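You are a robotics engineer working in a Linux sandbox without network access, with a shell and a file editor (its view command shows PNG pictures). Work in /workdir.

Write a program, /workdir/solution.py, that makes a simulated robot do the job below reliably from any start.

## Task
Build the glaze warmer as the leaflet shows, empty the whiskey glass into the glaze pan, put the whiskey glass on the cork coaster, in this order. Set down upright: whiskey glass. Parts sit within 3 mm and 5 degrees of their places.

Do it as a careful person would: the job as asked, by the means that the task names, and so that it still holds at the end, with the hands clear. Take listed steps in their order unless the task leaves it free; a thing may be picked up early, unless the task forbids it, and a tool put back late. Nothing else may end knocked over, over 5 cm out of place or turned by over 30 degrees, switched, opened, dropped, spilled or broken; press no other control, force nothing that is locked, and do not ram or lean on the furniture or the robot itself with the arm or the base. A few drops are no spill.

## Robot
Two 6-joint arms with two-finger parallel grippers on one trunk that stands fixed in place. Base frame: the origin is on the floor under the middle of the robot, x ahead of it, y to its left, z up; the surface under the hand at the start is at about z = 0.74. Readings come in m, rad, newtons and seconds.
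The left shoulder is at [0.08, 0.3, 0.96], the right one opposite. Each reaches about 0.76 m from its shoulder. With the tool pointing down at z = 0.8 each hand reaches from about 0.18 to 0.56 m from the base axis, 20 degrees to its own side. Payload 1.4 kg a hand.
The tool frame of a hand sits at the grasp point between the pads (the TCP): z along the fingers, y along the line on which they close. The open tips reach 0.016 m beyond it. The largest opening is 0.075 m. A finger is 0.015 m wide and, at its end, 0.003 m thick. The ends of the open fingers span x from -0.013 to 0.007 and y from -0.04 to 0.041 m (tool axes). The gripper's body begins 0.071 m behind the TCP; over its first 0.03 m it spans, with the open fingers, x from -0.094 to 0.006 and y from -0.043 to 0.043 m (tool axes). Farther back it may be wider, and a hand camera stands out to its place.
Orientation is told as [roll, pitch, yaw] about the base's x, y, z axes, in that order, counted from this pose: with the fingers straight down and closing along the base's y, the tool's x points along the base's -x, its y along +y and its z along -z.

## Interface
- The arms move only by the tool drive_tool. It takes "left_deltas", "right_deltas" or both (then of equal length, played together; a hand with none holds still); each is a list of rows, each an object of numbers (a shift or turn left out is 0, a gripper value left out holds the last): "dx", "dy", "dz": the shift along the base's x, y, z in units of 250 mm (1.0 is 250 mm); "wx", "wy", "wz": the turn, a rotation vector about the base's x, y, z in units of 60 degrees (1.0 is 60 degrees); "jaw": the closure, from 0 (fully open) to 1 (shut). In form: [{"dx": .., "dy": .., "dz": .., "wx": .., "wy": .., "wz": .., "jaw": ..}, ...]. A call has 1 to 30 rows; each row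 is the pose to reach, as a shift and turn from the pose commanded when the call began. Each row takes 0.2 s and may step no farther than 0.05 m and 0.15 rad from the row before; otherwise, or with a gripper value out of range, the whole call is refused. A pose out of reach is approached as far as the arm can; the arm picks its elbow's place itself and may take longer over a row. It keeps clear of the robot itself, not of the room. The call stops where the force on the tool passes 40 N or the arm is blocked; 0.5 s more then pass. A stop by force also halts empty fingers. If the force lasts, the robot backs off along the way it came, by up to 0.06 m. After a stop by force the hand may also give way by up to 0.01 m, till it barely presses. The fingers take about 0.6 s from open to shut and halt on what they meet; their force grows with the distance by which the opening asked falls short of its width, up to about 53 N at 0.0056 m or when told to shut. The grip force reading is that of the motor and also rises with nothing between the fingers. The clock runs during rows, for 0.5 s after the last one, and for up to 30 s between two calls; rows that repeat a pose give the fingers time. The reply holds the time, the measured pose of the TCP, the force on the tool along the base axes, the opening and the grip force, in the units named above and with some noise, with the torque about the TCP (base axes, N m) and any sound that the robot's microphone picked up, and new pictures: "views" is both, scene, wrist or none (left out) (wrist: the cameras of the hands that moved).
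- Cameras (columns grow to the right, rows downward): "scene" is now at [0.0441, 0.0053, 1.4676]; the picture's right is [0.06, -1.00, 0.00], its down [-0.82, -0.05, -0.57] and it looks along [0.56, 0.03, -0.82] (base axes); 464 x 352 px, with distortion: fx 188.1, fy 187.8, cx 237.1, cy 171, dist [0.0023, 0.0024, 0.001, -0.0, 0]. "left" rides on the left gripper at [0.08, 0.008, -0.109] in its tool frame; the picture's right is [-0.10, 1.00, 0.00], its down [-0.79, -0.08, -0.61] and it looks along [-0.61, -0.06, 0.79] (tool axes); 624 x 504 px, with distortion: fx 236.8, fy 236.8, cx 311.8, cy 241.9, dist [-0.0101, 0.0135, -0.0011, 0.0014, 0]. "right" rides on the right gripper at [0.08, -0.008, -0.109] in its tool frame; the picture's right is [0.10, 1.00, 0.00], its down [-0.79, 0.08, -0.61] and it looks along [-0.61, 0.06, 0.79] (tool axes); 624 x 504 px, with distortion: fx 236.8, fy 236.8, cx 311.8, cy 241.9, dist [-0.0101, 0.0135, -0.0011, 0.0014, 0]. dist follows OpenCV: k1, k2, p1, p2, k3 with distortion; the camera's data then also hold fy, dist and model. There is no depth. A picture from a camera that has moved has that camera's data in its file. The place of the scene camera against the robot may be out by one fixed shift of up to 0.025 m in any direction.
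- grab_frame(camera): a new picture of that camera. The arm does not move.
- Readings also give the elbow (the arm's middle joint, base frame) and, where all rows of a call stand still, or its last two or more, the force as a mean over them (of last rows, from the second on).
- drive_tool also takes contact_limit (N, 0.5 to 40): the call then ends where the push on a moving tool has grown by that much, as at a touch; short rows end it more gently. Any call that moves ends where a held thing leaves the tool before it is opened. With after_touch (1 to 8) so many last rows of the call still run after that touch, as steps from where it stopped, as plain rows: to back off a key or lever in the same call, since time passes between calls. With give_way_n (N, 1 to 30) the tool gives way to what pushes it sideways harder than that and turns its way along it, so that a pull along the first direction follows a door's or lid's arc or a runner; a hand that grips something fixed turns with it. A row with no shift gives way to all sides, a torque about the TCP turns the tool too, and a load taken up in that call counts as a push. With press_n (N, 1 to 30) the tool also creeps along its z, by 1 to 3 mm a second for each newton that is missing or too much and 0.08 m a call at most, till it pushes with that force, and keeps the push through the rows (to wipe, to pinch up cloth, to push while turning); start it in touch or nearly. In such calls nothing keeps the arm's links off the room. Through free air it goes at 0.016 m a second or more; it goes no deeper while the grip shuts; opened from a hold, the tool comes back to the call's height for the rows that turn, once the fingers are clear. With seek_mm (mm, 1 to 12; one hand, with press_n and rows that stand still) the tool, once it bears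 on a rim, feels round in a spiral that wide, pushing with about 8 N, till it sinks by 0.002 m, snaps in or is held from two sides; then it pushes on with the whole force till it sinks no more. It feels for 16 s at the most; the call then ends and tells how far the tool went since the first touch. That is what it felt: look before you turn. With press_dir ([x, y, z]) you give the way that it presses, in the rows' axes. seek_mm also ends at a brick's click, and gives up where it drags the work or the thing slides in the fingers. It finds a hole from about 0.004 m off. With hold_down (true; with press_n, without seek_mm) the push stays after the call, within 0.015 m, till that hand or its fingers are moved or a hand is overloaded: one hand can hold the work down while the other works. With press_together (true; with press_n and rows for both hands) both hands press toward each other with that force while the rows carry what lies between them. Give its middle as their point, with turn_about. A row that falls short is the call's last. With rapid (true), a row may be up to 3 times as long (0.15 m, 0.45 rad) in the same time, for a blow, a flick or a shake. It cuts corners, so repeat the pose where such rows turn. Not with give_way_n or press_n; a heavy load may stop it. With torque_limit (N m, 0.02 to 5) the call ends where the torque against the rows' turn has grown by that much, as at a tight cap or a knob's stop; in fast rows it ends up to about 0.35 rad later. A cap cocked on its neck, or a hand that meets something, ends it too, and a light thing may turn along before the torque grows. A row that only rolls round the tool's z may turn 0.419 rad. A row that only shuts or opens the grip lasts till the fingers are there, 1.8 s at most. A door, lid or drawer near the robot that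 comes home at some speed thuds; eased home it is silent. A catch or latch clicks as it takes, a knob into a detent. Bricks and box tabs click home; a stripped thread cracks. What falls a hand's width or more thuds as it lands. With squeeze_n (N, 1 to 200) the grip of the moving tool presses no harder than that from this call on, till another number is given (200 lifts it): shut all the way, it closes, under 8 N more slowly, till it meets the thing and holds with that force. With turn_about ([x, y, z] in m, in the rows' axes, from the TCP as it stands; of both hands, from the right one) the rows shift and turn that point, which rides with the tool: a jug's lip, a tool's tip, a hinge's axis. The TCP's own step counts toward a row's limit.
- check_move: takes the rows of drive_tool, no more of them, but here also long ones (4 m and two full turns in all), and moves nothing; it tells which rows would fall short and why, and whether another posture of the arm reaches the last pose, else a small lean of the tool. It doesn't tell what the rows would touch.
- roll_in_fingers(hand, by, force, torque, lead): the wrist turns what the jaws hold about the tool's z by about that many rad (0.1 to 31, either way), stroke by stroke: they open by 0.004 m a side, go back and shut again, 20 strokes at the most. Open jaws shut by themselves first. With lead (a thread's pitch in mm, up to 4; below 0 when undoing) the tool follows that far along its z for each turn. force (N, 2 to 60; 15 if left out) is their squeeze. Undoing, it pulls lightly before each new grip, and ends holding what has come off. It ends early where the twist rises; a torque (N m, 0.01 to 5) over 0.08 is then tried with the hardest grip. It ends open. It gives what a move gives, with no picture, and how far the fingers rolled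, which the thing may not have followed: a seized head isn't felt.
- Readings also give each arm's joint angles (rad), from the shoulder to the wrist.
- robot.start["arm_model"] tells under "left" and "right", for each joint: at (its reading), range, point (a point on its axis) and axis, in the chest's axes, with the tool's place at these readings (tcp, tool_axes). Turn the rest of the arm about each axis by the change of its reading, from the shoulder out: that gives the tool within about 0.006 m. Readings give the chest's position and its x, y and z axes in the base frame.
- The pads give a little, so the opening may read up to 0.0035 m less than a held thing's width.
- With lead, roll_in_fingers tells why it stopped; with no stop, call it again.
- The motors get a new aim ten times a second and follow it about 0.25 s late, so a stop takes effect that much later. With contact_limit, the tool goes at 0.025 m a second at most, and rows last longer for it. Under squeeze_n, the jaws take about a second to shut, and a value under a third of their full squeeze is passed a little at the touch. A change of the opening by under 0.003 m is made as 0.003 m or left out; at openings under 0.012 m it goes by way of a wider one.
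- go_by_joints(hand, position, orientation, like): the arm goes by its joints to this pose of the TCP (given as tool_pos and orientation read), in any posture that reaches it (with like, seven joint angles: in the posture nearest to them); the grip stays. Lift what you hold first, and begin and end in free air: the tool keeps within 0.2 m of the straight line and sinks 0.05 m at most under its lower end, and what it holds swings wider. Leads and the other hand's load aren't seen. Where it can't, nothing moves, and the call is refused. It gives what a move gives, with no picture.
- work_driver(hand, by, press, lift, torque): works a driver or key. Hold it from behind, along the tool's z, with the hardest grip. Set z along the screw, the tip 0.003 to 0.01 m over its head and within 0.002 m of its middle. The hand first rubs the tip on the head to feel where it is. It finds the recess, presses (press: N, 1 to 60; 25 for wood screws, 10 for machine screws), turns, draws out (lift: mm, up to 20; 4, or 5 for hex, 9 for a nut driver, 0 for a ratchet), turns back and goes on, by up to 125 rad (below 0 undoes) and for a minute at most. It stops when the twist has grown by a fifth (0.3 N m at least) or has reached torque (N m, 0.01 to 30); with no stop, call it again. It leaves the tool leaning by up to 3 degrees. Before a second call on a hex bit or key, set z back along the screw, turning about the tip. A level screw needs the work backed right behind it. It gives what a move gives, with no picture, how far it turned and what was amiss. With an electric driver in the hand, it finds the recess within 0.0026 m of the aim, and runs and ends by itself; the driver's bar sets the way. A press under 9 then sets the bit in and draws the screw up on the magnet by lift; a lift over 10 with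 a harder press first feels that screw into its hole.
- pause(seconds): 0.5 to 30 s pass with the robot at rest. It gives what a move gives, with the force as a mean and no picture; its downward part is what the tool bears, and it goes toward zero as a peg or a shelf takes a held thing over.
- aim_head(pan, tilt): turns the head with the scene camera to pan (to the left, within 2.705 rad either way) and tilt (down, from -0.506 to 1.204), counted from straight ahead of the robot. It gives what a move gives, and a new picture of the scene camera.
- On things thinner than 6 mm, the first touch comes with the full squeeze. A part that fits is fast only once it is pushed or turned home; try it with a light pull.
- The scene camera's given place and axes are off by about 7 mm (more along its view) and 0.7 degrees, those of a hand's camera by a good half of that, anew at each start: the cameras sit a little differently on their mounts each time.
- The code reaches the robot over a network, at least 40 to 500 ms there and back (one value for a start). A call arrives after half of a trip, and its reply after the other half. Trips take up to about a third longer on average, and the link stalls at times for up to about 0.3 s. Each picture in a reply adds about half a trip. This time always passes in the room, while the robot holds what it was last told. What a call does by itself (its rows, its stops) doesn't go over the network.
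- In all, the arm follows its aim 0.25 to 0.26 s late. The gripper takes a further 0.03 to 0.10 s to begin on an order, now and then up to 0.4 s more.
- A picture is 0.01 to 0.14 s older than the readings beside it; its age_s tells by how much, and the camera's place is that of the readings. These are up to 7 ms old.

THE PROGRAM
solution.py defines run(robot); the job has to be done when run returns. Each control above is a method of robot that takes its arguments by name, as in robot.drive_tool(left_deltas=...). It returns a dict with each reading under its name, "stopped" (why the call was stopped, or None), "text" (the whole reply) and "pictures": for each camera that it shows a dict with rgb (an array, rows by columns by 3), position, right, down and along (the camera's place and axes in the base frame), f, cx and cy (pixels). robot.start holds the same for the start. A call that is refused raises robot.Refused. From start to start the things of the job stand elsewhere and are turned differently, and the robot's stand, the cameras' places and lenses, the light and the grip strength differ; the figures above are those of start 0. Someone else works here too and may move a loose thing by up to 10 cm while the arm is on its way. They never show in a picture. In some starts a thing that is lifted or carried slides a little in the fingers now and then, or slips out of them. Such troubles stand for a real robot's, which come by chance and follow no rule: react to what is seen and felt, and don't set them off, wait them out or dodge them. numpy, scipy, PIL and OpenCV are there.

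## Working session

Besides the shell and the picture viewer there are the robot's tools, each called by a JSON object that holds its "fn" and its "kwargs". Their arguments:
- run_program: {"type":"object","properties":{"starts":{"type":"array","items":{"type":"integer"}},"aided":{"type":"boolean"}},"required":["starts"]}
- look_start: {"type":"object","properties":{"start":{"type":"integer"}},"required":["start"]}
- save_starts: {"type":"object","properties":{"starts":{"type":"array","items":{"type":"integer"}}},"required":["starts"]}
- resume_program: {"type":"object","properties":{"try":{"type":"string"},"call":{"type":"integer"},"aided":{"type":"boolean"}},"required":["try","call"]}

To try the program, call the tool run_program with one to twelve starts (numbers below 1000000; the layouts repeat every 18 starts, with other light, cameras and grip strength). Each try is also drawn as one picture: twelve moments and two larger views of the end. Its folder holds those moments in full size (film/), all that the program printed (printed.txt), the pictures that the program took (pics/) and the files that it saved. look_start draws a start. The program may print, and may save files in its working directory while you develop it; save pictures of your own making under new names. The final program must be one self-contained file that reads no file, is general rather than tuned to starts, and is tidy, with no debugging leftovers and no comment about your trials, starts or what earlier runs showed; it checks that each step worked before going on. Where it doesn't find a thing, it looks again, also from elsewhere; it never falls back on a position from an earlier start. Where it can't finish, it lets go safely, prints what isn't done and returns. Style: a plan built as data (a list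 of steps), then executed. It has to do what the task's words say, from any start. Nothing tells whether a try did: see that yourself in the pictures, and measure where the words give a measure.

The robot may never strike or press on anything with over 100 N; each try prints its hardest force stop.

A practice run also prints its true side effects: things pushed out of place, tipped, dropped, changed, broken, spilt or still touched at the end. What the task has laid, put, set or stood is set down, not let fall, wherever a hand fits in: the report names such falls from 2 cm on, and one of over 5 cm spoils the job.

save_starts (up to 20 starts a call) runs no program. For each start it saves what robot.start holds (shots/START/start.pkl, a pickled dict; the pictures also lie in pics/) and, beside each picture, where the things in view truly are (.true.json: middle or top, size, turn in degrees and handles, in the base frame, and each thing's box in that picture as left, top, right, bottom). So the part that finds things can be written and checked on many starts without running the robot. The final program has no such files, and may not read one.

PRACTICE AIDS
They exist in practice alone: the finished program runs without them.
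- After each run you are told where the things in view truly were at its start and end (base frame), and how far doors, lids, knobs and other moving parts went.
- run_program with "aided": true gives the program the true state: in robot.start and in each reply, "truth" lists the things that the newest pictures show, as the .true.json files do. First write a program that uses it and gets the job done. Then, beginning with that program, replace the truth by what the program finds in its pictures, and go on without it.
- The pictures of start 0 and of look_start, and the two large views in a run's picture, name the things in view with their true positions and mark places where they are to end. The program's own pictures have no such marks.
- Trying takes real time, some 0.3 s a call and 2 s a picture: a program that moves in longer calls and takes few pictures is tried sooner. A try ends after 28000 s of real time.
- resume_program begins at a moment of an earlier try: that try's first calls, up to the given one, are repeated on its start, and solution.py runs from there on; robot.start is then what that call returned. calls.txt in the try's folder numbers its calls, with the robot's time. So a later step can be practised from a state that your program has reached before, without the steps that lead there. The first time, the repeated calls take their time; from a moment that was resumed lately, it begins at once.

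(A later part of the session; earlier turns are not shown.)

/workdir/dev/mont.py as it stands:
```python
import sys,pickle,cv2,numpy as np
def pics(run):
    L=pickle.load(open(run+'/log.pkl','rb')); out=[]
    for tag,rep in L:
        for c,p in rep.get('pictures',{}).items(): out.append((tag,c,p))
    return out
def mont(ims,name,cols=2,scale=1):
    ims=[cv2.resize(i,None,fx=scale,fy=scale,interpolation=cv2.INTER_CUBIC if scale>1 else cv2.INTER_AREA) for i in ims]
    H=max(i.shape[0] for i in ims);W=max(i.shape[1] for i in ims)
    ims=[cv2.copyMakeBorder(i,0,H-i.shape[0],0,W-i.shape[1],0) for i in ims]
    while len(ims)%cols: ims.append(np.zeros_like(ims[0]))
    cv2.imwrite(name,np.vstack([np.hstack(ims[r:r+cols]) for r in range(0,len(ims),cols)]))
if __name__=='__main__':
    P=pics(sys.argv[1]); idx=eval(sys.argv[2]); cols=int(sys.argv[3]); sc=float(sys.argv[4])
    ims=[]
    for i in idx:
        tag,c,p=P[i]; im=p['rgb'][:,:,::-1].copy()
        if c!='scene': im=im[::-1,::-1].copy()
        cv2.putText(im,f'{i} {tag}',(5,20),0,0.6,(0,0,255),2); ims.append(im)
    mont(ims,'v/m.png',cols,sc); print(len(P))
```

```bash
cd /workdir; cat src/75_grips.py src/80_handling.py src/90_plan.py
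```

```text
# ------------------------------------------------------------------------------------------ grips

# Tool poses in a thing's own frame that hold it alike, each with a cost; the opening to come with and
# the one to expect, the squeeze, and how much lower the hand goes so that its tips feel the ground.
Grips = namedtuple("Grips", "poses costs opening width squeeze sink", defaults=(200, 0.0))


def can_grips():
    heading, lean = combinations(np.arange(0, 360, 10) * DEG, np.arange(10, 51, 5) * DEG)
    return [Grips(pose(UP * 0.031, tool_axes(heading, lean)), 4 * (lean - 0.55) ** 2, WIDEST, 0.055, 40)]


def frame_grips():
    """By a bar, in its middle if there is room; or, if the frame has fallen over, by a post."""
    def on_all_sides(poses, costs):
        return (FLIPS[:, None] @ poses).reshape(-1, 4, 4), np.tile(costs, len(FLIPS))

    lean, ahead = combinations(np.arange(0, 66, 5) * DEG, (-0.012, 0, 0.012, 0.022))
    bar = on_all_sides(pose(times(ahead, X_AXIS) + UP * 0.051, tool_axes(0, lean)),
                       (lean - 0.5) ** 2 + 30 * np.abs(ahead))
    post, lean = combinations((-0.045, 0.045), np.arange(40, 136, 5) * DEG)
    tips = np.maximum(0.013 * np.sin(lean) + 0.007 * np.cos(lean), 0.015 * np.sin(lean) - 0.003 * np.cos(lean))
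    posts = on_all_sides(pose(np.c_[post, -tips, 0.031 + 0.011 * np.cos(lean)], tool_axes(np.pi / 2, lean)),
                         5 + 0 * lean)
    return [Grips(*bar, 0.030, 0.008), Grips(*posts, 0.042, 0.018, sink=0.003)]


def plate_grips():
    """Between its big hole and one edge."""
    side, way, lean = combinations(np.arange(4) * np.pi / 2, (1, -1), np.arange(0, 51, 5) * DEG)
    poses = upright(yaw=side) @ pose((0.0542, 0, 0.004), tool_axes(way * np.pi / 2, lean))
    shallow = shifted(poses, times(0.013 * np.cos(lean) - 0.004, UP))
    return [Grips(poses, (lean - 0.5) ** 2, 0.060, 0.037), Grips(shallow, 5 + lean, 0.060, 0.037, sink=0.003)]


def pan_grips():
    """By the rim: held by its round handle, the pan would swivel down."""
    side, way, lean = combinations(np.arange(30, 331, 10) * DEG, (1, -1), np.arange(0, 56, 5) * DEG)
    poses = upright(yaw=side) @ pose((0.060, 0, 0.062), tool_axes(way * np.pi / 2, lean))
    return [Grips(poses, (lean - 0.5) ** 2, 0.030, 0.005)]


def glass_grips():
    heading, lean = combinations(np.arange(0, 360, 10) * DEG, np.arange(40, 66, 5) * DEG)
    return [Grips(pose(UP * 0.056, tool_axes(heading, lean)), 0 * lean, WIDEST, 0.052, 35)]


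GRIPS = {"can": can_grips(), "near frame": frame_grips(), "far frame": frame_grips(), "plate": plate_grips(),
         "pan": pan_grips(), "glass": glass_grips()}
WEIGHTS = {"can": 1.1, "near frame": 3.0, "far frame": 3.0, "plate": 5.0, "pan": 3.8, "glass": 2.0}


def above(tools):
    """Where the hand waits before it comes straight down, and goes when it leaves."""
    return shifted(tools, times(np.maximum(0.05, BOARD_Z + 0.12 - tools[..., 2, 3]), UP))


def awkwardness(arm, tools, opening, obstacles, thing):
    """How badly each tool pose, reached from above, suits the arm: infinite where it is not possible."""
    shape = tools.shape[:-2]
    _, first, back = np.unique(np.round(tools.reshape(-1, 16), 4) + 0.0, True, True, axis=0)
    tools = tools.reshape(-1, 4, 4)[first]
    slack = np.minimum(arm.slack(tools), arm.slack(above(tools)))
    cost, fine = np.full(len(tools), np.inf), slack > 0.05
    if fine.any():
        gaps = np.minimum(*(arm.gaps(T, opening, obstacles, thing) for T in (tools[fine], above(tools[fine]))))
        crowding = shortfall(slack[fine], 0.3) + shortfall(gaps, np.array([0.025, 0.01])).sum((1, 2))
        cost[fine] = np.where(gaps.min((1, 2)) > 0.001, 3 * crowding, np.inf)
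    return cost[back.ravel()].reshape(shape)


Transfer = namedtuple("Transfer", "cost arm grips grip goal")


def ways_to_hold(arms, obstacles, thing):
    """Arms and grips that can take a thing, with their costs. A held thing keeps its grip."""
    for arm in arms:
        if arm.load is thing:
            return [(arm, arm.grips, inverse(arm.load_in_tool)[None], np.zeros(1))]
    ways = []
    for arm, grips in itertools.product(arms, GRIPS[thing.name]):
        costs = grips.costs + awkwardness(arm, thing.pose @ grips.poses, grips.opening, obstacles, thing)
        if costs.min() < np.inf:
            ways.append((arm, grips, grips.poses[costs < np.inf], costs[costs < np.inf]))
    return ways


def plan_transfer(arms, obstacles, thing, goals, surcharge=None):
    """The least awkward arm, grip and goal (by its number) for a thing, or None."""
    others, plans = [other for other in obstacles if other is not thing], []
    for arm, grips, poses, picking in ways_to_hold(arms, obstacles, thing):
        costs = picking + awkwardness(arm, goals[:, None] @ poses, grips.opening, others, None)
        costs += 0.1 * norm(twist_between(thing.pose, goals)[:, 3:])[:, None]
        costs += surcharge(arm, poses) if surcharge else 0
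        goal, grip = np.unravel_index(costs.argmin(), costs.shape)
        plans.append(Transfer(costs.min(), arm, grips, poses[grip], goal))
    return min((plan for plan in plans if plan.cost < np.inf), key=lambda plan: plan.cost, default=None)


def pouring_poses(pan):
    """Ways of tipping a glass with its lip over the pan: for each, the glass's poses from upright to past level."""
    way, drift, spin = (values[:, None] * DEG for values in combinations(
        range(0, 360, 10), (-30, 0, 30), (-70, -60, -50, -40, 40, 50, 60, 70)))
    share, inset = np.linspace(0, 1, 15), 0.035
    tilt, out = 112 * DEG * share, turn(times(way + drift * share, UP))
    height = PAN_HEIGHT + 0.018 + np.minimum(GLASS_HEIGHT * np.cos(tilt), inset / np.tan(tilt + 1e-6)).clip(0)
    lip = origin(pan) - (PAN_RADIUS - inset) * out[..., 0] + times(height, UP)
    return (pose(lip, out @ turn(times(tilt, Y_AXIS))) @ pose((-GLASS_RADIUS, 0, -GLASS_HEIGHT))
            @ upright(yaw=spin * (1 - 0.25 * share)))


def plan_pour(arm, obstacles, glass, pan, grip):
    """The cost of the least awkward way to empty a glass that is held so, and the tool's path."""
    paths = pouring_poses(pan.pose) @ upright(yaw=-heading_of(grip)) @ grip
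    slack = arm.slack(paths[:, ::2]).min(1)
    roomiest = np.argsort(-slack)[:40]
    paths, slack = paths[roomiest], slack[roomiest]
    gaps = arm.gaps(paths.reshape(-1, 4, 4), 2 * GLASS_RADIUS, obstacles, glass, inverse(grip))
    gaps = gaps.reshape(len(paths), -1, len(obstacles), 2).min(1)
    costs = 3 * (shortfall(slack, 0.3) + shortfall(gaps, np.array([0.03, 0.015])).sum((1, 2)))
    costs[(slack < 0.03) | (gaps.min((1, 2)) < 0.005)] = np.inf
    return costs.min(), paths[costs.argmin()]


# --------------------------------------------------------------------------------------- handling

# Where a thing may go: poses on a support, how deep it goes in there, and how far off it may end.
Place = namedtuple("Place", "support poses depth tolerance")
PRESS = 1.5

# How widely a part that will not go in is tried beside where the cameras put its place.
FEELING = [0.001, 0.001, 0, 0, 0, 1.2 * DEG]


def shows_liquid(shot, glass):
    """Whether the lower part of a glass looks more amber than what lies to both sides of it."""
    across = unit(np.cross(UP, glass.position - shot.eye))

    def blueness(*offsets):
        aside, z = combinations(offsets, (0.010, 0.013, 0.016))
        colours = shot.colours(shot.project(carry(glass.pose, times(z, UP)) + times(aside, across))[None])[0]
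        return np.median((colours[:, 2] + 5) / (colours[:, 0] + 5))

    beside = min(blueness(-0.036, -0.033, -0.030), blueness(0.030, 0.033, 0.036), 0.8)
    return blueness(*np.linspace(-0.016, 0.016, 9)) < 0.72 * beside


class Handler(Lookout):
    """Picks things up, sets them down and pours."""

    def __init__(self, robot):
        super().__init__(robot)
        self.chance = np.random.default_rng(0)

    def goals(self, place):
        return self.bench[place.support].pose @ place.poses

    def spot(self, where, depth=0.0):
        return Place("board", (inverse(self.bench["board"].pose) @ where)[None], depth, 0.003 if depth else 0.008)

    def measure(self, arm, shots):
        """Looks how the load sits in the fingers, where it may have slid; the hand's own shot comes first."""
        thing, scenery, tries = arm.load, self.bench.scenery, []
        if not arm.has_grip:
            raise Trouble(f"the {thing.name} is not properly in the fingers")
        for doubt in (1, 4):
            slide = np.array([[2 * doubt, 1, 2 * doubt], [0.8 * doubt ** 0.5, 2 * doubt, 0.8 * doubt ** 0.5]])
            prior = spread_about(arm.tool, thing.pose, slide[0] / 1000, slide[1] * DEG)
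            fit = fit_edges(thing, shots, [thing], scenery, prior)
            tries.append((fit.share - 0.02 * doubt, fit, thing.pose))
            arm.place_load()
            if fit.share > 0.7 or fit.in_view < 25:
                break
        _, fit, where = max(tries, key=lambda t: t[0])
        if fit.share < 0.4 and fit.in_view >= 25:
            raise Trouble(f"the {thing.name} does not show in the fingers")
        thing.pose = where
        if shots[-1].sure and not shots[0].sure:
            fit = fit_edges(thing, shots[1:], [thing], scenery, spread(0.0015, 0.3 * DEG))
            where = thing.pose if fit.holds() else where
        arm.hold(thing, inverse(where) @ arm.tool)

    def take(self, thing, plan):
        arm, grips = plan.arm, plan.grips
        self.look_round(arm, thing)
        self.travel(arm, above(thing.pose @ plan.grip))
        arm.set_fingers(grips.opening)
        arm.settle(above(thing.pose @ plan.grip), 0.02)
        shot = self.look(arm)
        self.roll_call([shot])
        fit = self.bench.follow(thing, [shot], 0)
        if fit.in_view > 30 and fit.share < 0.35:
            thing.lose()
            raise Trouble(f"the {thing.name} is no longer in place")
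        target = thing.pose @ plan.grip
        arm.follow([target], GENTLE)
        arm.settle(target, 0.002)
        if grips.sink:
            arm.ease(shifted(target, -UP * grips.sink), PRESS)
        arm.set_fingers(0, squeeze_n=grips.squeeze)
        self.bench.mounted.pop(thing, None)
        arm.grips, thing.last_pose = grips, thing.pose
        arm.hold(thing, inverse(thing.pose) @ arm.tool if grips.sink else plan.grip)
        if not arm.has_grip:
            raise Trouble(f"the fingers have missed the {thing.name}")
        arm.ease(target, -WEIGHTS[thing.name], wiggle=0)
        arm.follow([above(target)], GENTLE)
        self.measure(arm, [self.look(arm)])

    def looks(self, arm, watched):
        return [self.look(arm)] + ([self.look(self.other(arm))] if watched else [])

    def inspect(self, arm, watched):
        """Looks at the load and round it, with both cameras if the other one watches."""
        shots = self.looks(arm, watched)
        self.measure(arm, shots)
        self.roll_call(shots)

    def seat(self, arm, place, number):
        """Steers the load into its place, until that bears it; tells whether the other hand watches."""
        thing, depth, close = arm.load, place.depth, 0.42 * place.tolerance
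        push, down = WEIGHTS[thing.name] + PRESS, place.tolerance + 0.001

        def raised(height, feeler=np.zeros(6)):
            return arm.tool_for(shifted(nudged(self.goals(place)[number], feeler), UP * height))

        def offset():
            return thing.position - origin(self.goals(place)[number])

        self.park(self.other(arm))
        self.travel(arm, above(raised(0)))
        arm.settle(above(raised(0)), 0.02)
        watched = self.watch(arm, self.goals(place)[number])
        self.inspect(arm, watched)
        for feeler in self.chance.normal(0, FEELING, (4, 6)) * [[0], [0], [1], [1]]:
            arm.settle(raised(depth + 0.007), 0.002)
            self.inspect(arm, watched)
            if norm(offset()[:2] - feeler[:2]) > close:
                arm.settle(raised(depth + 0.006, feeler), close)
            arm.ease(raised(max(depth - 0.006, 0), feeler))
            if depth == 0 or offset()[2] < depth - 0.001:
                arm.ease(raised(-0.001), push)
                self.inspect(arm, watched)
                for _ in range(3):
                    if offset()[2] < down and norm(offset()[:2]) > close:
                        arm.ease(shifted(arm.aimed_at, -0.7 * offset() * [1, 1, 0]))
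                if offset()[2] < down and norm(offset()[:2]) < place.tolerance:
                    return watched
                arm.ease(raised(0), -push)
            arm.rise(depth + 0.007 - offset()[2])
        raise Trouble(f"the {thing.name} does not go into its place")

    def release(self, arm):
        arm.hold(None)
        arm.set_fingers(max(arm.grips.opening, arm.opening))
        arm.aim = arm.reading
        arm.follow([above(arm.tool)], GENTLE)

    def deliver(self, thing, place, plan):
        """Takes a thing to a place, lets go and looks whether it sits there."""
        arm = plan.arm
        if arm.load is not thing:
            self.take(thing, plan)
        watched = self.seat(arm, place, plan.goal)
        self.release(arm)
        shots = self.looks(arm, watched)
        shots.append(self.view(arm, thing.top[None] + UP * 0.002, earlier=shots)[0])
        goal = self.goals(place)[plan.goal]
        fit = self.bench.refit(thing, [shot for shot in shots if shot.sure] or shots, 0.002, 0.002, DEG)
        error = twist_between(goal, thing.pose)
        if fit.in_view > 30 and fit.share < 0.4:
            thing.lose()
            raise Trouble(f"the {thing.name} does not show in its place")
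        if norm(error[:2]) > place.tolerance or error[2] > place.tolerance + 0.0005 or norm(error[3:]) > 3 * DEG:
            raise Trouble(f"the {thing.name} sits off its place")
        if place.depth:
            thing.pose = goal

    def detours(self, thing, planner):
        """Ways to set the thing itself, or one that is in its way, down elsewhere so that a plan comes about."""
        bench = self.bench
        movers = [thing] + [other for other in self.loose if other is not thing and not self.holder(thing)
                            and other.name in ("can", "pan", "glass")
                            and planner([obstacle for obstacle in bench.obstacles if obstacle is not other])]
        for mover in movers:
            stand_in, spots = Thing(mover.name, mover.shape), bench.free_spots(mover)
            for stand_in.pose in spots[::1 + len(spots) // 50]:
                first = plan_transfer(self.arms, bench.obstacles, mover, stand_in.pose[None])
                onward = first and planner([stand_in if other is mover else other for other in bench.obstacles],
                                           stand_in if mover is thing else thing)
                if onward:
                    yield first.cost + onward.cost, mover, self.spot(stand_in.pose), first

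    def plan(self, thing, place, surcharge=None):
        """How to take a thing to a place; makes room or changes the grip first where it has to."""
        def planner(obstacles, subject=thing):
            return plan_transfer(self.arms, obstacles, subject, self.goals(place), surcharge)

        plan = planner(self.bench.obstacles)
        if plan is None:
            detours = list(itertools.islice(self.detours(thing, planner), 6))
            if detours:
                self.deliver(*min(detours, key=lambda detour: detour[0])[1:])
                plan = planner(self.bench.obstacles)
        if plan is None:
            raise Trouble(f"no hand can take the {thing.name} where it has to go")
        return plan

    def put(self, thing, place):
        self.deliver(thing, place, self.plan(thing, place))
        self.bench.mount(thing, self.bench[place.support])

    def empty(self, glass, place):
        """Empties the glass into the pan, in a grip that also suits the place where it goes next."""
        pan = self.bench["pan"]

        def pour(arm, grip):
            return plan_pour(arm, self.bench.obstacles, glass, pan, grip)

        def pouring_costs(arm, grips):
            _, first, back = np.unique(np.round(grips[:, 2, 2], 3), True, True)
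            return np.array([pour(arm, grip)[0] for grip in grips[first]])[back]

        plan = self.plan(glass, place, pouring_costs)
        arm = plan.arm
        if arm.load is not glass:
            self.take(glass, plan)
        self.park(self.other(arm))
        for _ in range(3):
            grip = inverse(arm.load_in_tool)
            cost, path = pour(arm, grip)
            if cost == np.inf:
                raise Trouble("the glass cannot be tipped as it is held")
            self.travel(arm, path[0])
            arm.settle(path[0], 0.005, wiggle=0)
            shot = self.look(arm)
            self.measure(arm, [shot])
            if effort(twist_between(pose(), arm.load_in_tool @ grip) * [1, 1, 1, 0.3, 0.3, 0.3]) < 0.005:
                break
        rim = Thing("pan", bowl_shape(), pan.pose)
        fit = self.bench.refit(rim, [shot], 0.003, 0.003)
        if fit.in_view > 30 and fit.share < 0.35:
            raise Trouble("the pan does not show under the glass")
        arm.follow(path[:3], STEADY)
        arm.follow(path[3:], POURING)
        arm.send([arm.aim] * 12)
        arm.follow(path[::-1], STEADY)
        shot = self.look(arm)
        self.measure(arm, [shot])
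        if shows_liquid(shot, glass):
            raise Trouble("the glass does not look empty")

    def recover(self):
        """Gets the hands clear after a trouble, and finds what is lost."""
        for arm in self.arms:
            arm.aim = arm.reading
            if arm.load and not arm.has_grip:
                arm.load.lose()
                self.release(arm)
            elif arm.tool[2, 3] < BOARD_Z + 0.11:
                arm.follow([above(arm.tool)], GENTLE)
        self.find_lost()

    def put_back(self, arm):
        """Lets go of a load where it was taken or, failing that, on whatever lies under it."""
        thing = arm.load
        try:
            self.seat(arm, self.spot(thing.last_pose, PEG_LENGTH if "frame" in thing.name else 0), 0)
        except Trouble:
            with suppress(Trouble):
                arm.follow([shifted(arm.tool, UP * (TABLE_Z - thing.position[2]))], GENTLE, contact_limit=8)
        self.release(arm)

    def withdraw(self, arm):
        """Frees a hand and takes it out of the way."""
        if arm.load and arm.has_grip:
            self.put_back(arm)
        elif arm.load:
            self.release(arm)
        self.park(arm)


# ------------------------------------------------------------------------------------------- plan

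def place_on(support, at, turns, depth=0.0, tolerance=0.003):
    return Place(support, spun(pose(at), turns), depth, tolerance)


Step = namedtuple("Step", "text action thing place")
ANY_TURN = range(0, 360, 10)
PLATE_Z = BASE_HEIGHT + FRAME_HEIGHT
ON_COASTER = place_on("coaster", UP * COASTER_HEIGHT, ANY_TURN, tolerance=0.008)

PLAN = [
    Step("put the fuel can into the recess of the base", Handler.put, "can",
         place_on("base", UP * (BASE_HEIGHT - RECESS_DEPTH), ANY_TURN, RECESS_DEPTH)),
    Step("stand a side frame in the left holes", Handler.put, "far frame",
         Place("base", FRAME_SLOTS[0] @ FLIPS, PEG_LENGTH, 0.003)),
    Step("stand a side frame in the right holes", Handler.put, "near frame",
         Place("base", FRAME_SLOTS[1] @ FLIPS, PEG_LENGTH, 0.003)),
    Step("lay the top plate on the frames' pegs", Handler.put, "plate",
         place_on("base", UP * PLATE_Z, (0, 180), PEG_LENGTH)),
    Step("set the pan between the plate's pins, handle to the near left", Handler.put, "pan",
         place_on("base", UP * (PLATE_Z + PLATE_THICKNESS), [135], PEG_LENGTH, 0.0021)),
    Step("empty the whiskey glass into the pan", Handler.empty, "glass", ON_COASTER),
    Step("set the whiskey glass on the coaster", Handler.put, "glass", ON_COASTER),
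]
ATTEMPTS = 6


def carry_out(handler, step):
    """Tries a step until it has worked; tells whether it did."""
    for _ in range(ATTEMPTS):
        try:
            handler.recover()
            step.action(handler, handler.bench[step.thing], step.place)
            return True
        except Trouble as trouble:
            print(f"Trouble trying to {step.text}: {trouble}")
    return False


def run(robot):
    handler, steps = Handler(robot), list(PLAN)
    try:
        handler.get_ready()
    except Trouble as trouble:
        print("Cannot begin:", trouble)
    else:
        while steps and carry_out(handler, steps[0]):
            steps.pop(0)
        for arm in handler.arms:
            try:
                handler.withdraw(arm)
            except Trouble as trouble:
                print(f"Trouble clearing the {arm.name} hand: {trouble}")
    for step in steps:
        print("Not done:", step.text)
```

```bash
cd /workdir; cat dev/rec.py dev/full.py dev/stat.py dev/p1.py dev/ev.py; ls runs dev; du -sh runs
```

```text
# ---------------- dev only
import pickle, time, traceback
np.set_printoptions(precision=4, suppress=True, linewidth=170)
LOG = []
class Rec:
    def __init__(s, robot):
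        s._r = robot; s.start = robot.start; s.Refused = robot.Refused; s.n = 0; s.last = robot.start
        LOG.append(('start', {}, robot.start))
    def __getattr__(s, name):
        f = getattr(s._r, name)
        def call(**kw):
            rep = f(**kw); s.n += 1
            if 'time_s' in rep: s.last = rep
            LOG.append((name, kw, rep))
            if rep.get('stopped'): print('   [%d] STOPPED %s' % (s.n, rep['stopped']))
            if 'out of reach' in rep.get('text', ''): print('   [%d] OUT OF REACH' % s.n)
            return rep
        return call
def dev_run(robot, body):
    global R_
    R_ = Rec(robot); t = time.process_time()
    try: body(R_)
    except Exception: print(traceback.format_exc())
    print('calls', R_.n, 'sim time', R_.last['time_s'], 'cpu', round(time.process_time() - t, 1))
    pickle.dump((LOG, NOTES), open('log.pkl', 'wb'))
NOTES = []
DBG = open('dbg.txt', 'w')
def say(*a): print('[%d]' % R_.n, *a, file=DBG, flush=True)
def tw(t): return '(%s mm, %s deg)' % (' '.join('%.1f' % v for v in t[:3] * 1e3), ' '.join('%.1f' % v for v in t[3:] / DEG))
_fit, _shoot = fit_edges, Arm.shoot
def shoot_(self):
    shot = _shoot(self); shot.call = R_.n; return shot
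Arm.shoot = shoot_
def fit_edges(mover, shots, things, scenery, prior):
    f = _fit(mover, shots, things, scenery, prior)
    if len(shots) <= 2 and hasattr(shots[0], 'call'):
        say('  fit', [s.call for s in shots], getattr(mover, 'name', 'camera'), 'share %.2f of %.0f' % (f.share, f.in_view), tw(f.twist), 'sd', tw(np.sqrt(np.diag(f.covariance))))
        for s in shots: NOTES.append((s.call, getattr(mover, 'name', 'camera'), s.pose, np.packbits(s.covered), {t.name: t.pose for t in [*scenery, *things]}, [t.name for t in things], [np.c_[t.shape.centres, t.shape.radii] for t in s.in_front]))
    return f
def truth_of(name):
    for o in R_.last.get('truth', []):
        if name in o['name']: say('   truth', o['name'], o['centre'], o['yaw'], o['tilt'], o['foot_top_z'])

def traced(cls, name, after=None):
    f = getattr(cls, name)
    def g(self, *a, **k):
        r = f(self, *a, **k)
        if after: after(self, r, *a)
        return r
    setattr(cls, name, g)
GOAL = [None]
_seat = Handler.seat
def seat_(self, arm, place, number):
    GOAL[0] = (self, place, number); say('-- seat', arm.load.name, arm.name, 'grip z-lean %.0f' % (np.arccos(-arm.tool[2, 2]) / DEG))
    try: return _seat(self, arm, place, number)
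    finally: GOAL[0] = None
Handler.seat = seat_
def off_(arm):
    if GOAL[0] and arm.load:
        j, place, n = GOAL[0]
        if j.bench[place.support].pose is not None: return tw(twist_between(j.goals(place)[n], arm.load.pose))
    return ''
traced(Arm, 'ease', lambda s, r, t, *a: say('ease', s.name, a, off_(s) or 'err ' + tw(twist_between(t, s.tool)), 'F', s.force))
traced(Handler, 'measure', lambda s, r, arm, *a: say('measured', off_(arm)))
traced(Arm, 'set_fingers', lambda s, r, *a: say('fingers', s.name, '%.4f' % s.opening, R_.last[s.name + '_grasp_force'], s.force))
traced(Handler, 'deliver', lambda s, r, thing, *a: truth_of(thing.name.split()[-1]))
traced(Bench, 'search', lambda s, r, thing, *a: (say('search', thing.name, None if thing.pose is None else (thing.position, round(yaw_of(thing.pose) / DEG), round(tilt_of(thing.pose) / DEG))), thing.last_pose is None or truth_of(thing.name.split()[-1])))
_carry_out = carry_out
def carry_out(handler, step):
    say('=====', step.text, 't', R_.last['time_s']); return _carry_out(handler, step)
_init = Trouble.__init__
def init_(self, text): _init(self, '[%d] %s' % (R_.n, text)); say('TROUBLE', text)
Trouble.__init__ = init_
_run = run
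def run(robot): dev_run(robot, _run)
def snapshot(h):
    b = h.bench
    return dict(call=R_.n, poses={n: (t.pose, t.last_pose) for n, t in b.things.items()}, mounted={t.name: (s.name, p) for t, (s, p) in b.mounted.items()},
                arms=[dict(cal=(a.calibration.state, a.calibration.covariance), lens=a.lens.pose, cov=np.packbits(a.lens.covered), aim=a.aim, load=a.load and a.load.name, lit=a.load_in_tool) for a in h.arms])
SNAPS = []
_recover = Handler.recover
def recover_(self):
    SNAPS.append(snapshot(self)); pickle.dump(SNAPS, open('snaps.pkl', 'wb')); _recover(self)
Handler.recover = recover_
# python3 dev/stat.py RUNGLOB : true errors of the parts as last seen, troubles, things moved by others
exec(open('/workdir/dev/t.py').read())
for d in sorted(glob.glob('/workdir/runs/'+sys.argv[1]+'*')):
    try: L,N=load(d.split('/')[-1])
    except Exception as e: print(d,'no log');continue
    last={}
    for n,k,r in L:
        fr=[]
        for o in r.get('truth',[]):
            nm=o['name'].split()[-1]
            if nm=='frame':
                if 'base' in last and abs(o['centre'][0]-last['base']['centre'][0])<.02: last['frame%+d'%np.sign(o['centre'][1]-last['base']['centre'][1])]=o
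            else: last[nm]=o
    if 'base' not in last: continue
    B=np.array(last['base']['centre']);by=(last['base']['yaw']+90)*DEG;o=[]
    for nm,at,yaw,sym in (('can',(0,0,.018),0,1e-9),('frame+1',(0,.06,.04),90,180),('frame-1',(0,-.06,.04),90,180),('plate',(0,0,.077),90,180),('pan',(0,0,.117),135,360)):
        if nm not in last: o.append(nm+' -');continue
        t=last[nm];c=np.array(t['centre'])
        if nm=='pan': c[:2]-=.0445*np.array([np.cos(t['yaw']*DEG),np.sin(t['yaw']*DEG)])
        e=(c-B-turn(UP*by)@np.array(at))*1e3;o.append('%s %.1f/%.0f/%.0f/%d'%(nm,norm(e[:2]),e[2],(t['yaw']-by/DEG-yaw+sym/2)%sym-sym/2,t['tilt']))
    e=(np.array(last['glass']['centre'])-last['coaster']['centre'])*1e3;o.append('glass %.1f/%.0f/%d'%(norm(e[:2]),e[2],last['glass']['tilt']))
    print(d.split('/')[-1],' '.join(o))
exec(open('/workdir/dev/t.py').read());exec(open('/workdir/dev/fake.py').read())
def hl(T):
    z=T[:3,2];return f"h{heading_of(T)/DEG:.0f}/l{np.arccos(-z[2])/DEG:.0f}"
class P(Handler):
    def deliver(s,th,place,p):
        g=s.goals(place)[p.goal]
        out.append(f"{'DETOUR %s '%origin(g)[:2] if place.support=='board' else ''}{th.name[:5]} {p.arm.name[0]} {p.cost:.1f} {hl(th.pose@p.grip)}>{hl(g@p.grip).split('/')[0]}");th.pose=g
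    def take(s,th,p): s.deliver(th,ON_COASTER,p);raise StopIteration
j=P(Fake(0))
for s in eval(sys.argv[1]):
    j.bench=b=Bench();T=truth(s);b.lay_kit(T['board'])
    for n in FEET: b[n].pose=T[n]
    if len(sys.argv)>2:
        rng=np.random.default_rng(s);n=list(FEET)[s//18%4]
        for _ in range(100):
            a=rng.uniform(0,6.3);Q=shifted(T[n],rng.uniform(.04,.1)*np.array([np.cos(a),np.sin(a),0]))
            if min(o.distance(carry(Q,b[n].shape.skin())).min() for o in b.scenery if o.name not in (n,'board'))>.005 and Q[0,3]>T['board'][0,3]-.17: b[n].pose=Q;break
    out=[];t=time.time()
    for st in PLAN[:-1]:
        try: st.action(j,b[st.thing],st.place)
        except Trouble as e: out.append('NONE '+st.thing);b[st.thing].pose=j.goals(st.place)[0]
        except StopIteration: pass
    line_=' | '.join(out)
    if len(sys.argv)<3: print(s,line_,round(time.time()-t,1))
    else: print(s,n,[o for o in out if 'NONE' in o or 'DETOUR' in o or float(o.split()[-2])>3],round(time.time()-t,1))
# offline re-fits of the logged two-camera measurements near the base, against the truth
exec(open('/workdir/dev/t.py').read())
import os,re
def mk(L,n):
    c,mover,P,cov,T,names,fr=n
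    sh=Shot(list(L[c][2]['pictures'].values())[0]);sh.pose=P;sh.call=c
    sh.in_front=[Thing('arm',Balls(b),pose()) for b in fr];sh.covered=np.unpackbits(cov)[:sh.covered.size].reshape(sh.covered.shape)
    return sh
def true_rel(rep,name,near):
    t=rep.get('truth',[]);b=[o for o in t if 'base' in o['name']]
    os_=[o for o in t if name.split()[-1] in o['name'] and 'warmer' not in o['name']]
    if not b or not os_: return None
    best=None
    for o in os_:
        c=np.array(o['centre'])-np.r_[b[0]['centre'][:2],.752];y=o['yaw']*DEG
        if name=='pan': c=c-np.r_[.0443*np.cos(y),.0443*np.sin(y),.0425]
        elif 'frame' in name: c=c-UP*.031;y+=np.pi/2
        elif name=='plate': c=c-UP*.006;y+=np.pi/2
        elif name=='can': c=c-UP*.02
        if best is None or norm(c-near)<norm(best[0]-near): best=(c,y,o['tilt'])
    return best
def cases(pattern,name):
    out=[]
    for d in sorted(glob.glob('/workdir/runs/'+pattern)):
        if not os.path.exists(d+'/log.pkl'): continue
        L,N=pickle.load(open(d+'/log.pkl','rb'));seen={}
        for a,b in zip(N,N[1:]):
            if name in a[1] and b[1]==a[1] and b[0]==a[0]+1 and a[4].get('base') is not None: seen[a[0]]=(a,b)
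        for c,(a,b) in seen.items():
            T=b[4];rel=inverse(T['base'])@T[a[1]]
            if norm(rel[:2,3])>.075: continue
            tr=true_rel(L[c+1][2],a[1],rel[:3,3]) or true_rel(L[c][2],a[1],rel[:3,3])
            if tr is None: continue
            cam=list(L[c][2]['pictures'])[0]
            out.append(dict(run=d.split('/')[-1],call=c,name=a[1],shots=[mk(L,a),mk(L,b)],poses=T,truth=tr,opening=L[c][2][cam+'_opening'],cam=cam))
    return out
def err(case,P):
    rel=inverse(case['poses']['base'])@P;c,y,t=case['truth']
    d=wrap(yaw_of(rel)-y)
    if case['name']!='pan': d=wrap(2*d)/2
    return np.r_[(rel[:3,3]-c)*1e3,d/DEG]
dev:
b1.py
b10.py
b2.py
b3.py
b4.py
b5.py
b6.py
b7.py
b8.py
b9.py
bundle.py
crop.py
e1.py
e2.py
e3.py
ed.py
ev.py
f1.py
f2.py
f3.py
fake.py
full.py
g1.py
g2.py
g3.py
g4.py
h1.py
k1.py
k2.py
lay.py
lib0.py
mont.py
p1.py
p2.py
pour0.py
q1.py
q2.py
q3.py
q4.py
q5.py
q6.py
rec.py
runs
shapes_p.py
show.py
src_v0
src_v1
src_v2
src_v3
stat.py
t.py
v
vis0.py
x1.py
x2.py
x3.py
x4.py
x5.py
x6.py
z.py

runs:
002_start1
003_start4
004_start17
005_start2
008_start0
008_start1
008_start11
008_start12
008_start14
008_start16
008_start17
008_start3
008_start6
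008_start7
008_start8
008_start9
009_start4
010_start4
011_start4
012_start13
012_start5
013_start4
014_start1
014_start11
014_start5
014_start6
015_start0
015_start10
015_start16
015_start9
016_start16
016_start2
016_start3
016_start7
017_start12
017_start13
017_start14
017_start15
017_start17
017_start2
017_start4
017_start8
3.4G	runs
```

```bash
cd /workdir; cat dev/t.py dev/fake.py dev/p2.py dev/z.py; ls runs/017_start2 runs/017_start2/film; cat runs/017_start2/printed.txt | head -30
```

```text
import sys,glob,pickle,json,time,types
sys.path.insert(0,'/workdir/dev')
from mont import *
for f in sorted(glob.glob('/workdir/src/*.py')): exec(compile(open(f).read(),f,'exec'))
np.set_printoptions(precision=4,suppress=True,linewidth=170)
def truth(s):
    T={}
    for o in json.load(open(f'/workdir/shots/{s%18}/pics/000_scene.true.json'))['things']:
        n=o['name'];c=np.array(o['centre']);y=o['yaw']*DEG;foot=np.r_[c[:2],o['foot_top_z'][0]]
        if n=='glaze pan': T['pan']=upright(np.r_[c[:2]-.0443*np.array([np.cos(y),np.sin(y)]),.752],y)
        elif n=='side frame': T['frame2' if 'frame1' in T else 'frame1']=upright(np.r_[c[:2],.766],np.pi/2)
        elif n=='white prep board': T['board']=upright(np.r_[c[:2],.752]);T['rack']=upright(np.r_[c[:2]+[-.11,-.18],.752],np.pi/2)
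        elif n!='glaze warmer leaflet': T[n.split()[-1]]=upright(foot)
    return T
def things(s):
    return {n:Thing(n,globals()[n.strip('12')+'_shape'](),T) for n,T in truth(s).items()}
def overlay(shot,ths,scenery=(),sc=1.5,flip=True):
    im=np.clip(shot.image,0,255).astype(np.uint8)[:,:,::-1].copy();im[shot.covered>0]//=2
    im=cv2.resize(im,None,fx=sc,fy=sc,interpolation=cv2.INTER_CUBIC);e=shot.visible_edges(ths,scenery)
    if len(e):
        px,nr=shot.normals(e,e[:,AT]);off,cl=nearest_edges(shot.contrast_across(e,px,nr,2),2)
        for p,o,c in zip((px+.5)*sc-.5,off,cl): cv2.circle(im,tuple((p*16).astype(int)),18,(0,255,0) if c>.4 and abs(o)<1 else (255,0,255),-1,cv2.LINE_AA,4)
    return im[::-1,::-1].copy() if flip else im
def load(run): return pickle.load(open(glob.glob(f'/workdir/runs/{run}')[0]+'/log.pkl','rb'))
def survey(s):
    L,N=load(f'008_start{s}');P=[p for n,k,r in L[1:] for c,p in r.get('pictures',{}).items() if c!='scene']
    shots=[]
    for p,(T,cov) in zip(P,N[0][0]):
        sh=Shot(p);sh.pose=T;sh.covered=cov;shots.append(sh)
    b=Bench();b.lay_kit(N[0][1]);W=N[0][1]@inverse(truth(s)['board'])
    return b,shots,{n:W@T for n,T in truth(s).items()}
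def zoom(sh,ths,point,size,scenery=(),out=400):
    p=sh.project(np.asarray(point,float));w=size*237/norm(sh.eye-point);sc=out/w
    M=np.array([[-sc,0,out/2+sc*p[0]],[0,-sc,out/2+sc*p[1]]])
    im=cv2.warpAffine(np.clip(sh.image,0,255).astype(np.uint8)[:,:,::-1],M,(out,out),flags=cv2.INTER_CUBIC)
    e=sh.visible_edges(ths,scenery) if ths else []
    if len(e):
        px,nr=sh.normals(e,e[:,AT]);off,cl=nearest_edges(sh.contrast_across(e,px,nr,2),2)
        for q,o,c in zip(px@M[:,:2].T+M[:,2],off,cl): cv2.circle(im,tuple((q*16).astype(int)),22,(0,255,0) if c>.4 and abs(o)<1 else (255,0,255),-1,cv2.LINE_AA,4)
    return im
# kinematic stand-in robot for dry runs (no pictures)
class Fake:
    class Refused(Exception): pass
    def __init__(s,n):
        s.start=pickle.load(open(f'/workdir/shots/{n}/start.pkl','rb'));s.state=dict(s.start);s.rows=0
    def drive_tool(s,**kw):
        h='left' if 'left_deltas' in kw else 'right';rows=kw[h+'_deltas'];assert len(rows)<=30
        T=pose(s.state[h+'_tool_pos'],Rotation.from_euler('xyz',s.state[h+'_orientation']).as_matrix()@FINGERS_DOWN)
        P=nudged(T,np.array([[r[k] for k in ROW_KEYS] for r in rows])*ROW_UNITS);Q=np.array([T,*P]);d=twist_between(Q[:-1],Q[1:])
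        assert norm(d[:,:3]).max()<.05 and norm(d[:,3:]).max()<.15,d
        s.rows+=len(rows);s.state=dict(s.state);s.state[h+'_tool_pos']=origin(P[-1]);s.state[h+'_orientation']=Rotation.from_matrix(axes(P[-1])@FINGERS_DOWN).as_euler('xyz')
        if 'jaw' in rows[-1]: s.state[h+'_opening']=WIDEST*(1-rows[-1]['jaw'])
        return s.state
exec(open('/workdir/dev/t.py').read());exec(open('/workdir/dev/fake.py').read())
j=Handler(Fake(0))
flips=np.array([pose(UP*.031,turn(v*np.pi))@pose(-UP*.031) for v in (0*UP,X_AXIS,Y_AXIS,UP)])
def fam(kind):
    if kind in 'AN':
        x,lean=combinations((-.045,.045),np.arange(35,76,5)*DEG*(1 if kind=='A' else -1))
        P=pose(np.c_[x,-.014*np.sign(lean),.035+0*x],tool_axes(np.pi/2,lean))
    else:
        z,x,lean,roll=combinations((.0545,),(-.015,0,.015),np.arange(-45,46,15)*DEG,(1,-1))
        R=turn(times(lean,UP))@turn(times(roll*np.pi/2,Y_AXIS))@tool_axes(np.pi/2,np.pi/2)
        P=pose(np.c_[x,-.016+0*x,z],R)
    return (flips[:,None]@P).reshape(-1,4,4)
for s in (4,5,10,12,17,1):
    j.bench=b=Bench();T=truth(s);b.lay_kit(T['board'])
    for n in FEET: b[n].pose=T[n]
    b['can'].pose=b['base'].pose@pose(UP*.006);b['near frame'].pose=None;th=b['far frame'];o=[]
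    for kind in 'ANB':
      P=fam(kind);GRIPS['far frame']=Grips(P,np.zeros(len(P)),.04,.018,200,3)
      for y in (.06,-.06):
        goals=(spun(b['base'].pose@pose((0,y,.017)),(0,180))[:,None]@flips[:2]).reshape(-1,4,4);r=''
        for yaw in range(0,180,30):
            th.pose=T['board']@upright((-.11,-.18,.018),yaw*DEG)@pose(R=turn(X_AXIS*np.pi/2))@pose(-UP*.031)
            p=plan_transfer(j.arms,b.obstacles,th,goals);r+=(p.arm.name[0] if p.cost>3 else p.arm.name[0].upper()) if p else '.'
        o.append(kind+'%+d '%(y*100)+r)
    print(s,origin(T['base'])[:2],' | '.join(o))
# python3 dev/z.py RUN "[(call,thing,(local point),size),..]" [cols] : zoomed overlays
exec(open('/workdir/dev/t.py').read())
def shot_at(L,N,c):
    cam,p=list(L[c][2]['pictures'].items())[0];sh=Shot(p);_,mover,sh.pose,cov,P,names,fr=[n for n in N if n[0]==c][-1][:7]
    sh.in_front=[Thing('arm',Balls(b),pose()) for b in fr];sh.covered=np.unpackbits(cov)[:sh.covered.size].reshape(sh.covered.shape)
    return sh,{k:Thing(k,SHAPES[k](),v) for k,v in P.items() if v is not None and k in SHAPES}
if __name__=='__main__':
    L,N=load(sys.argv[1]);ims=[]
    for c,n,pt,z in eval(sys.argv[2]):
        sh,th=shot_at(L,N,c)
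        if n=='base': sh.image=255*(sh.image/255)**.55
        im=zoom(sh,[th[n]],carry(th[n].pose,np.array(pt)*1e-3),z,list(th.values()),out=500);cv2.putText(im,str(c),(5,20),0,.6,(0,0,255),2);ims.append(im)
    mont(ims,'/workdir/v/m.png',int(sys.argv[3]) if len(sys.argv)>3 else 3,1)
runs/017_start2:
calls.txt
dbg.txt
film
film.png
log.pkl
pics
printed.txt
snaps.pkl
solution.py

runs/017_start2/film:
00_0s.png
01_14s.png
02_28s.png
03_50s.png
04_65s.png
05_78s.png
06_97s.png
07_109s.png
08_125s.png
09_142s.png
10_165s.png
11_182s.png
   [60] STOPPED stopped in row 30 (right hand): the held thing left the tool; the commanded pose is now the measured one
Trouble trying to stand a side frame in the left holes: [60] the right hand was stopped: stopped in row 30 (right hand): the held thing left the tool; the commanded pose is now the measured one
Trouble trying to stand a side frame in the left holes: [66] no hand can take the far frame where it has to go
Trouble trying to stand a side frame in the left holes: [66] no hand can take the far frame where it has to go
Trouble trying to stand a side frame in the left holes: [66] no hand can take the far frame where it has to go
Trouble trying to stand a side frame in the left holes: [66] no hand can take the far frame where it has to go
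Trouble trying to stand a side frame in the left holes: [66] no hand can take the far frame where it has to go
Not done: stand a side frame in the left holes
Not done: stand a side frame in the right holes
Not done: lay the top plate on the frames' pegs
Not done: set the pan between the plate's pins, handle to the near left
Not done: empty the whiskey glass into the pan
Not done: set the whiskey glass on the coaster
calls 67 sim time 182.4 cpu 36.4
```

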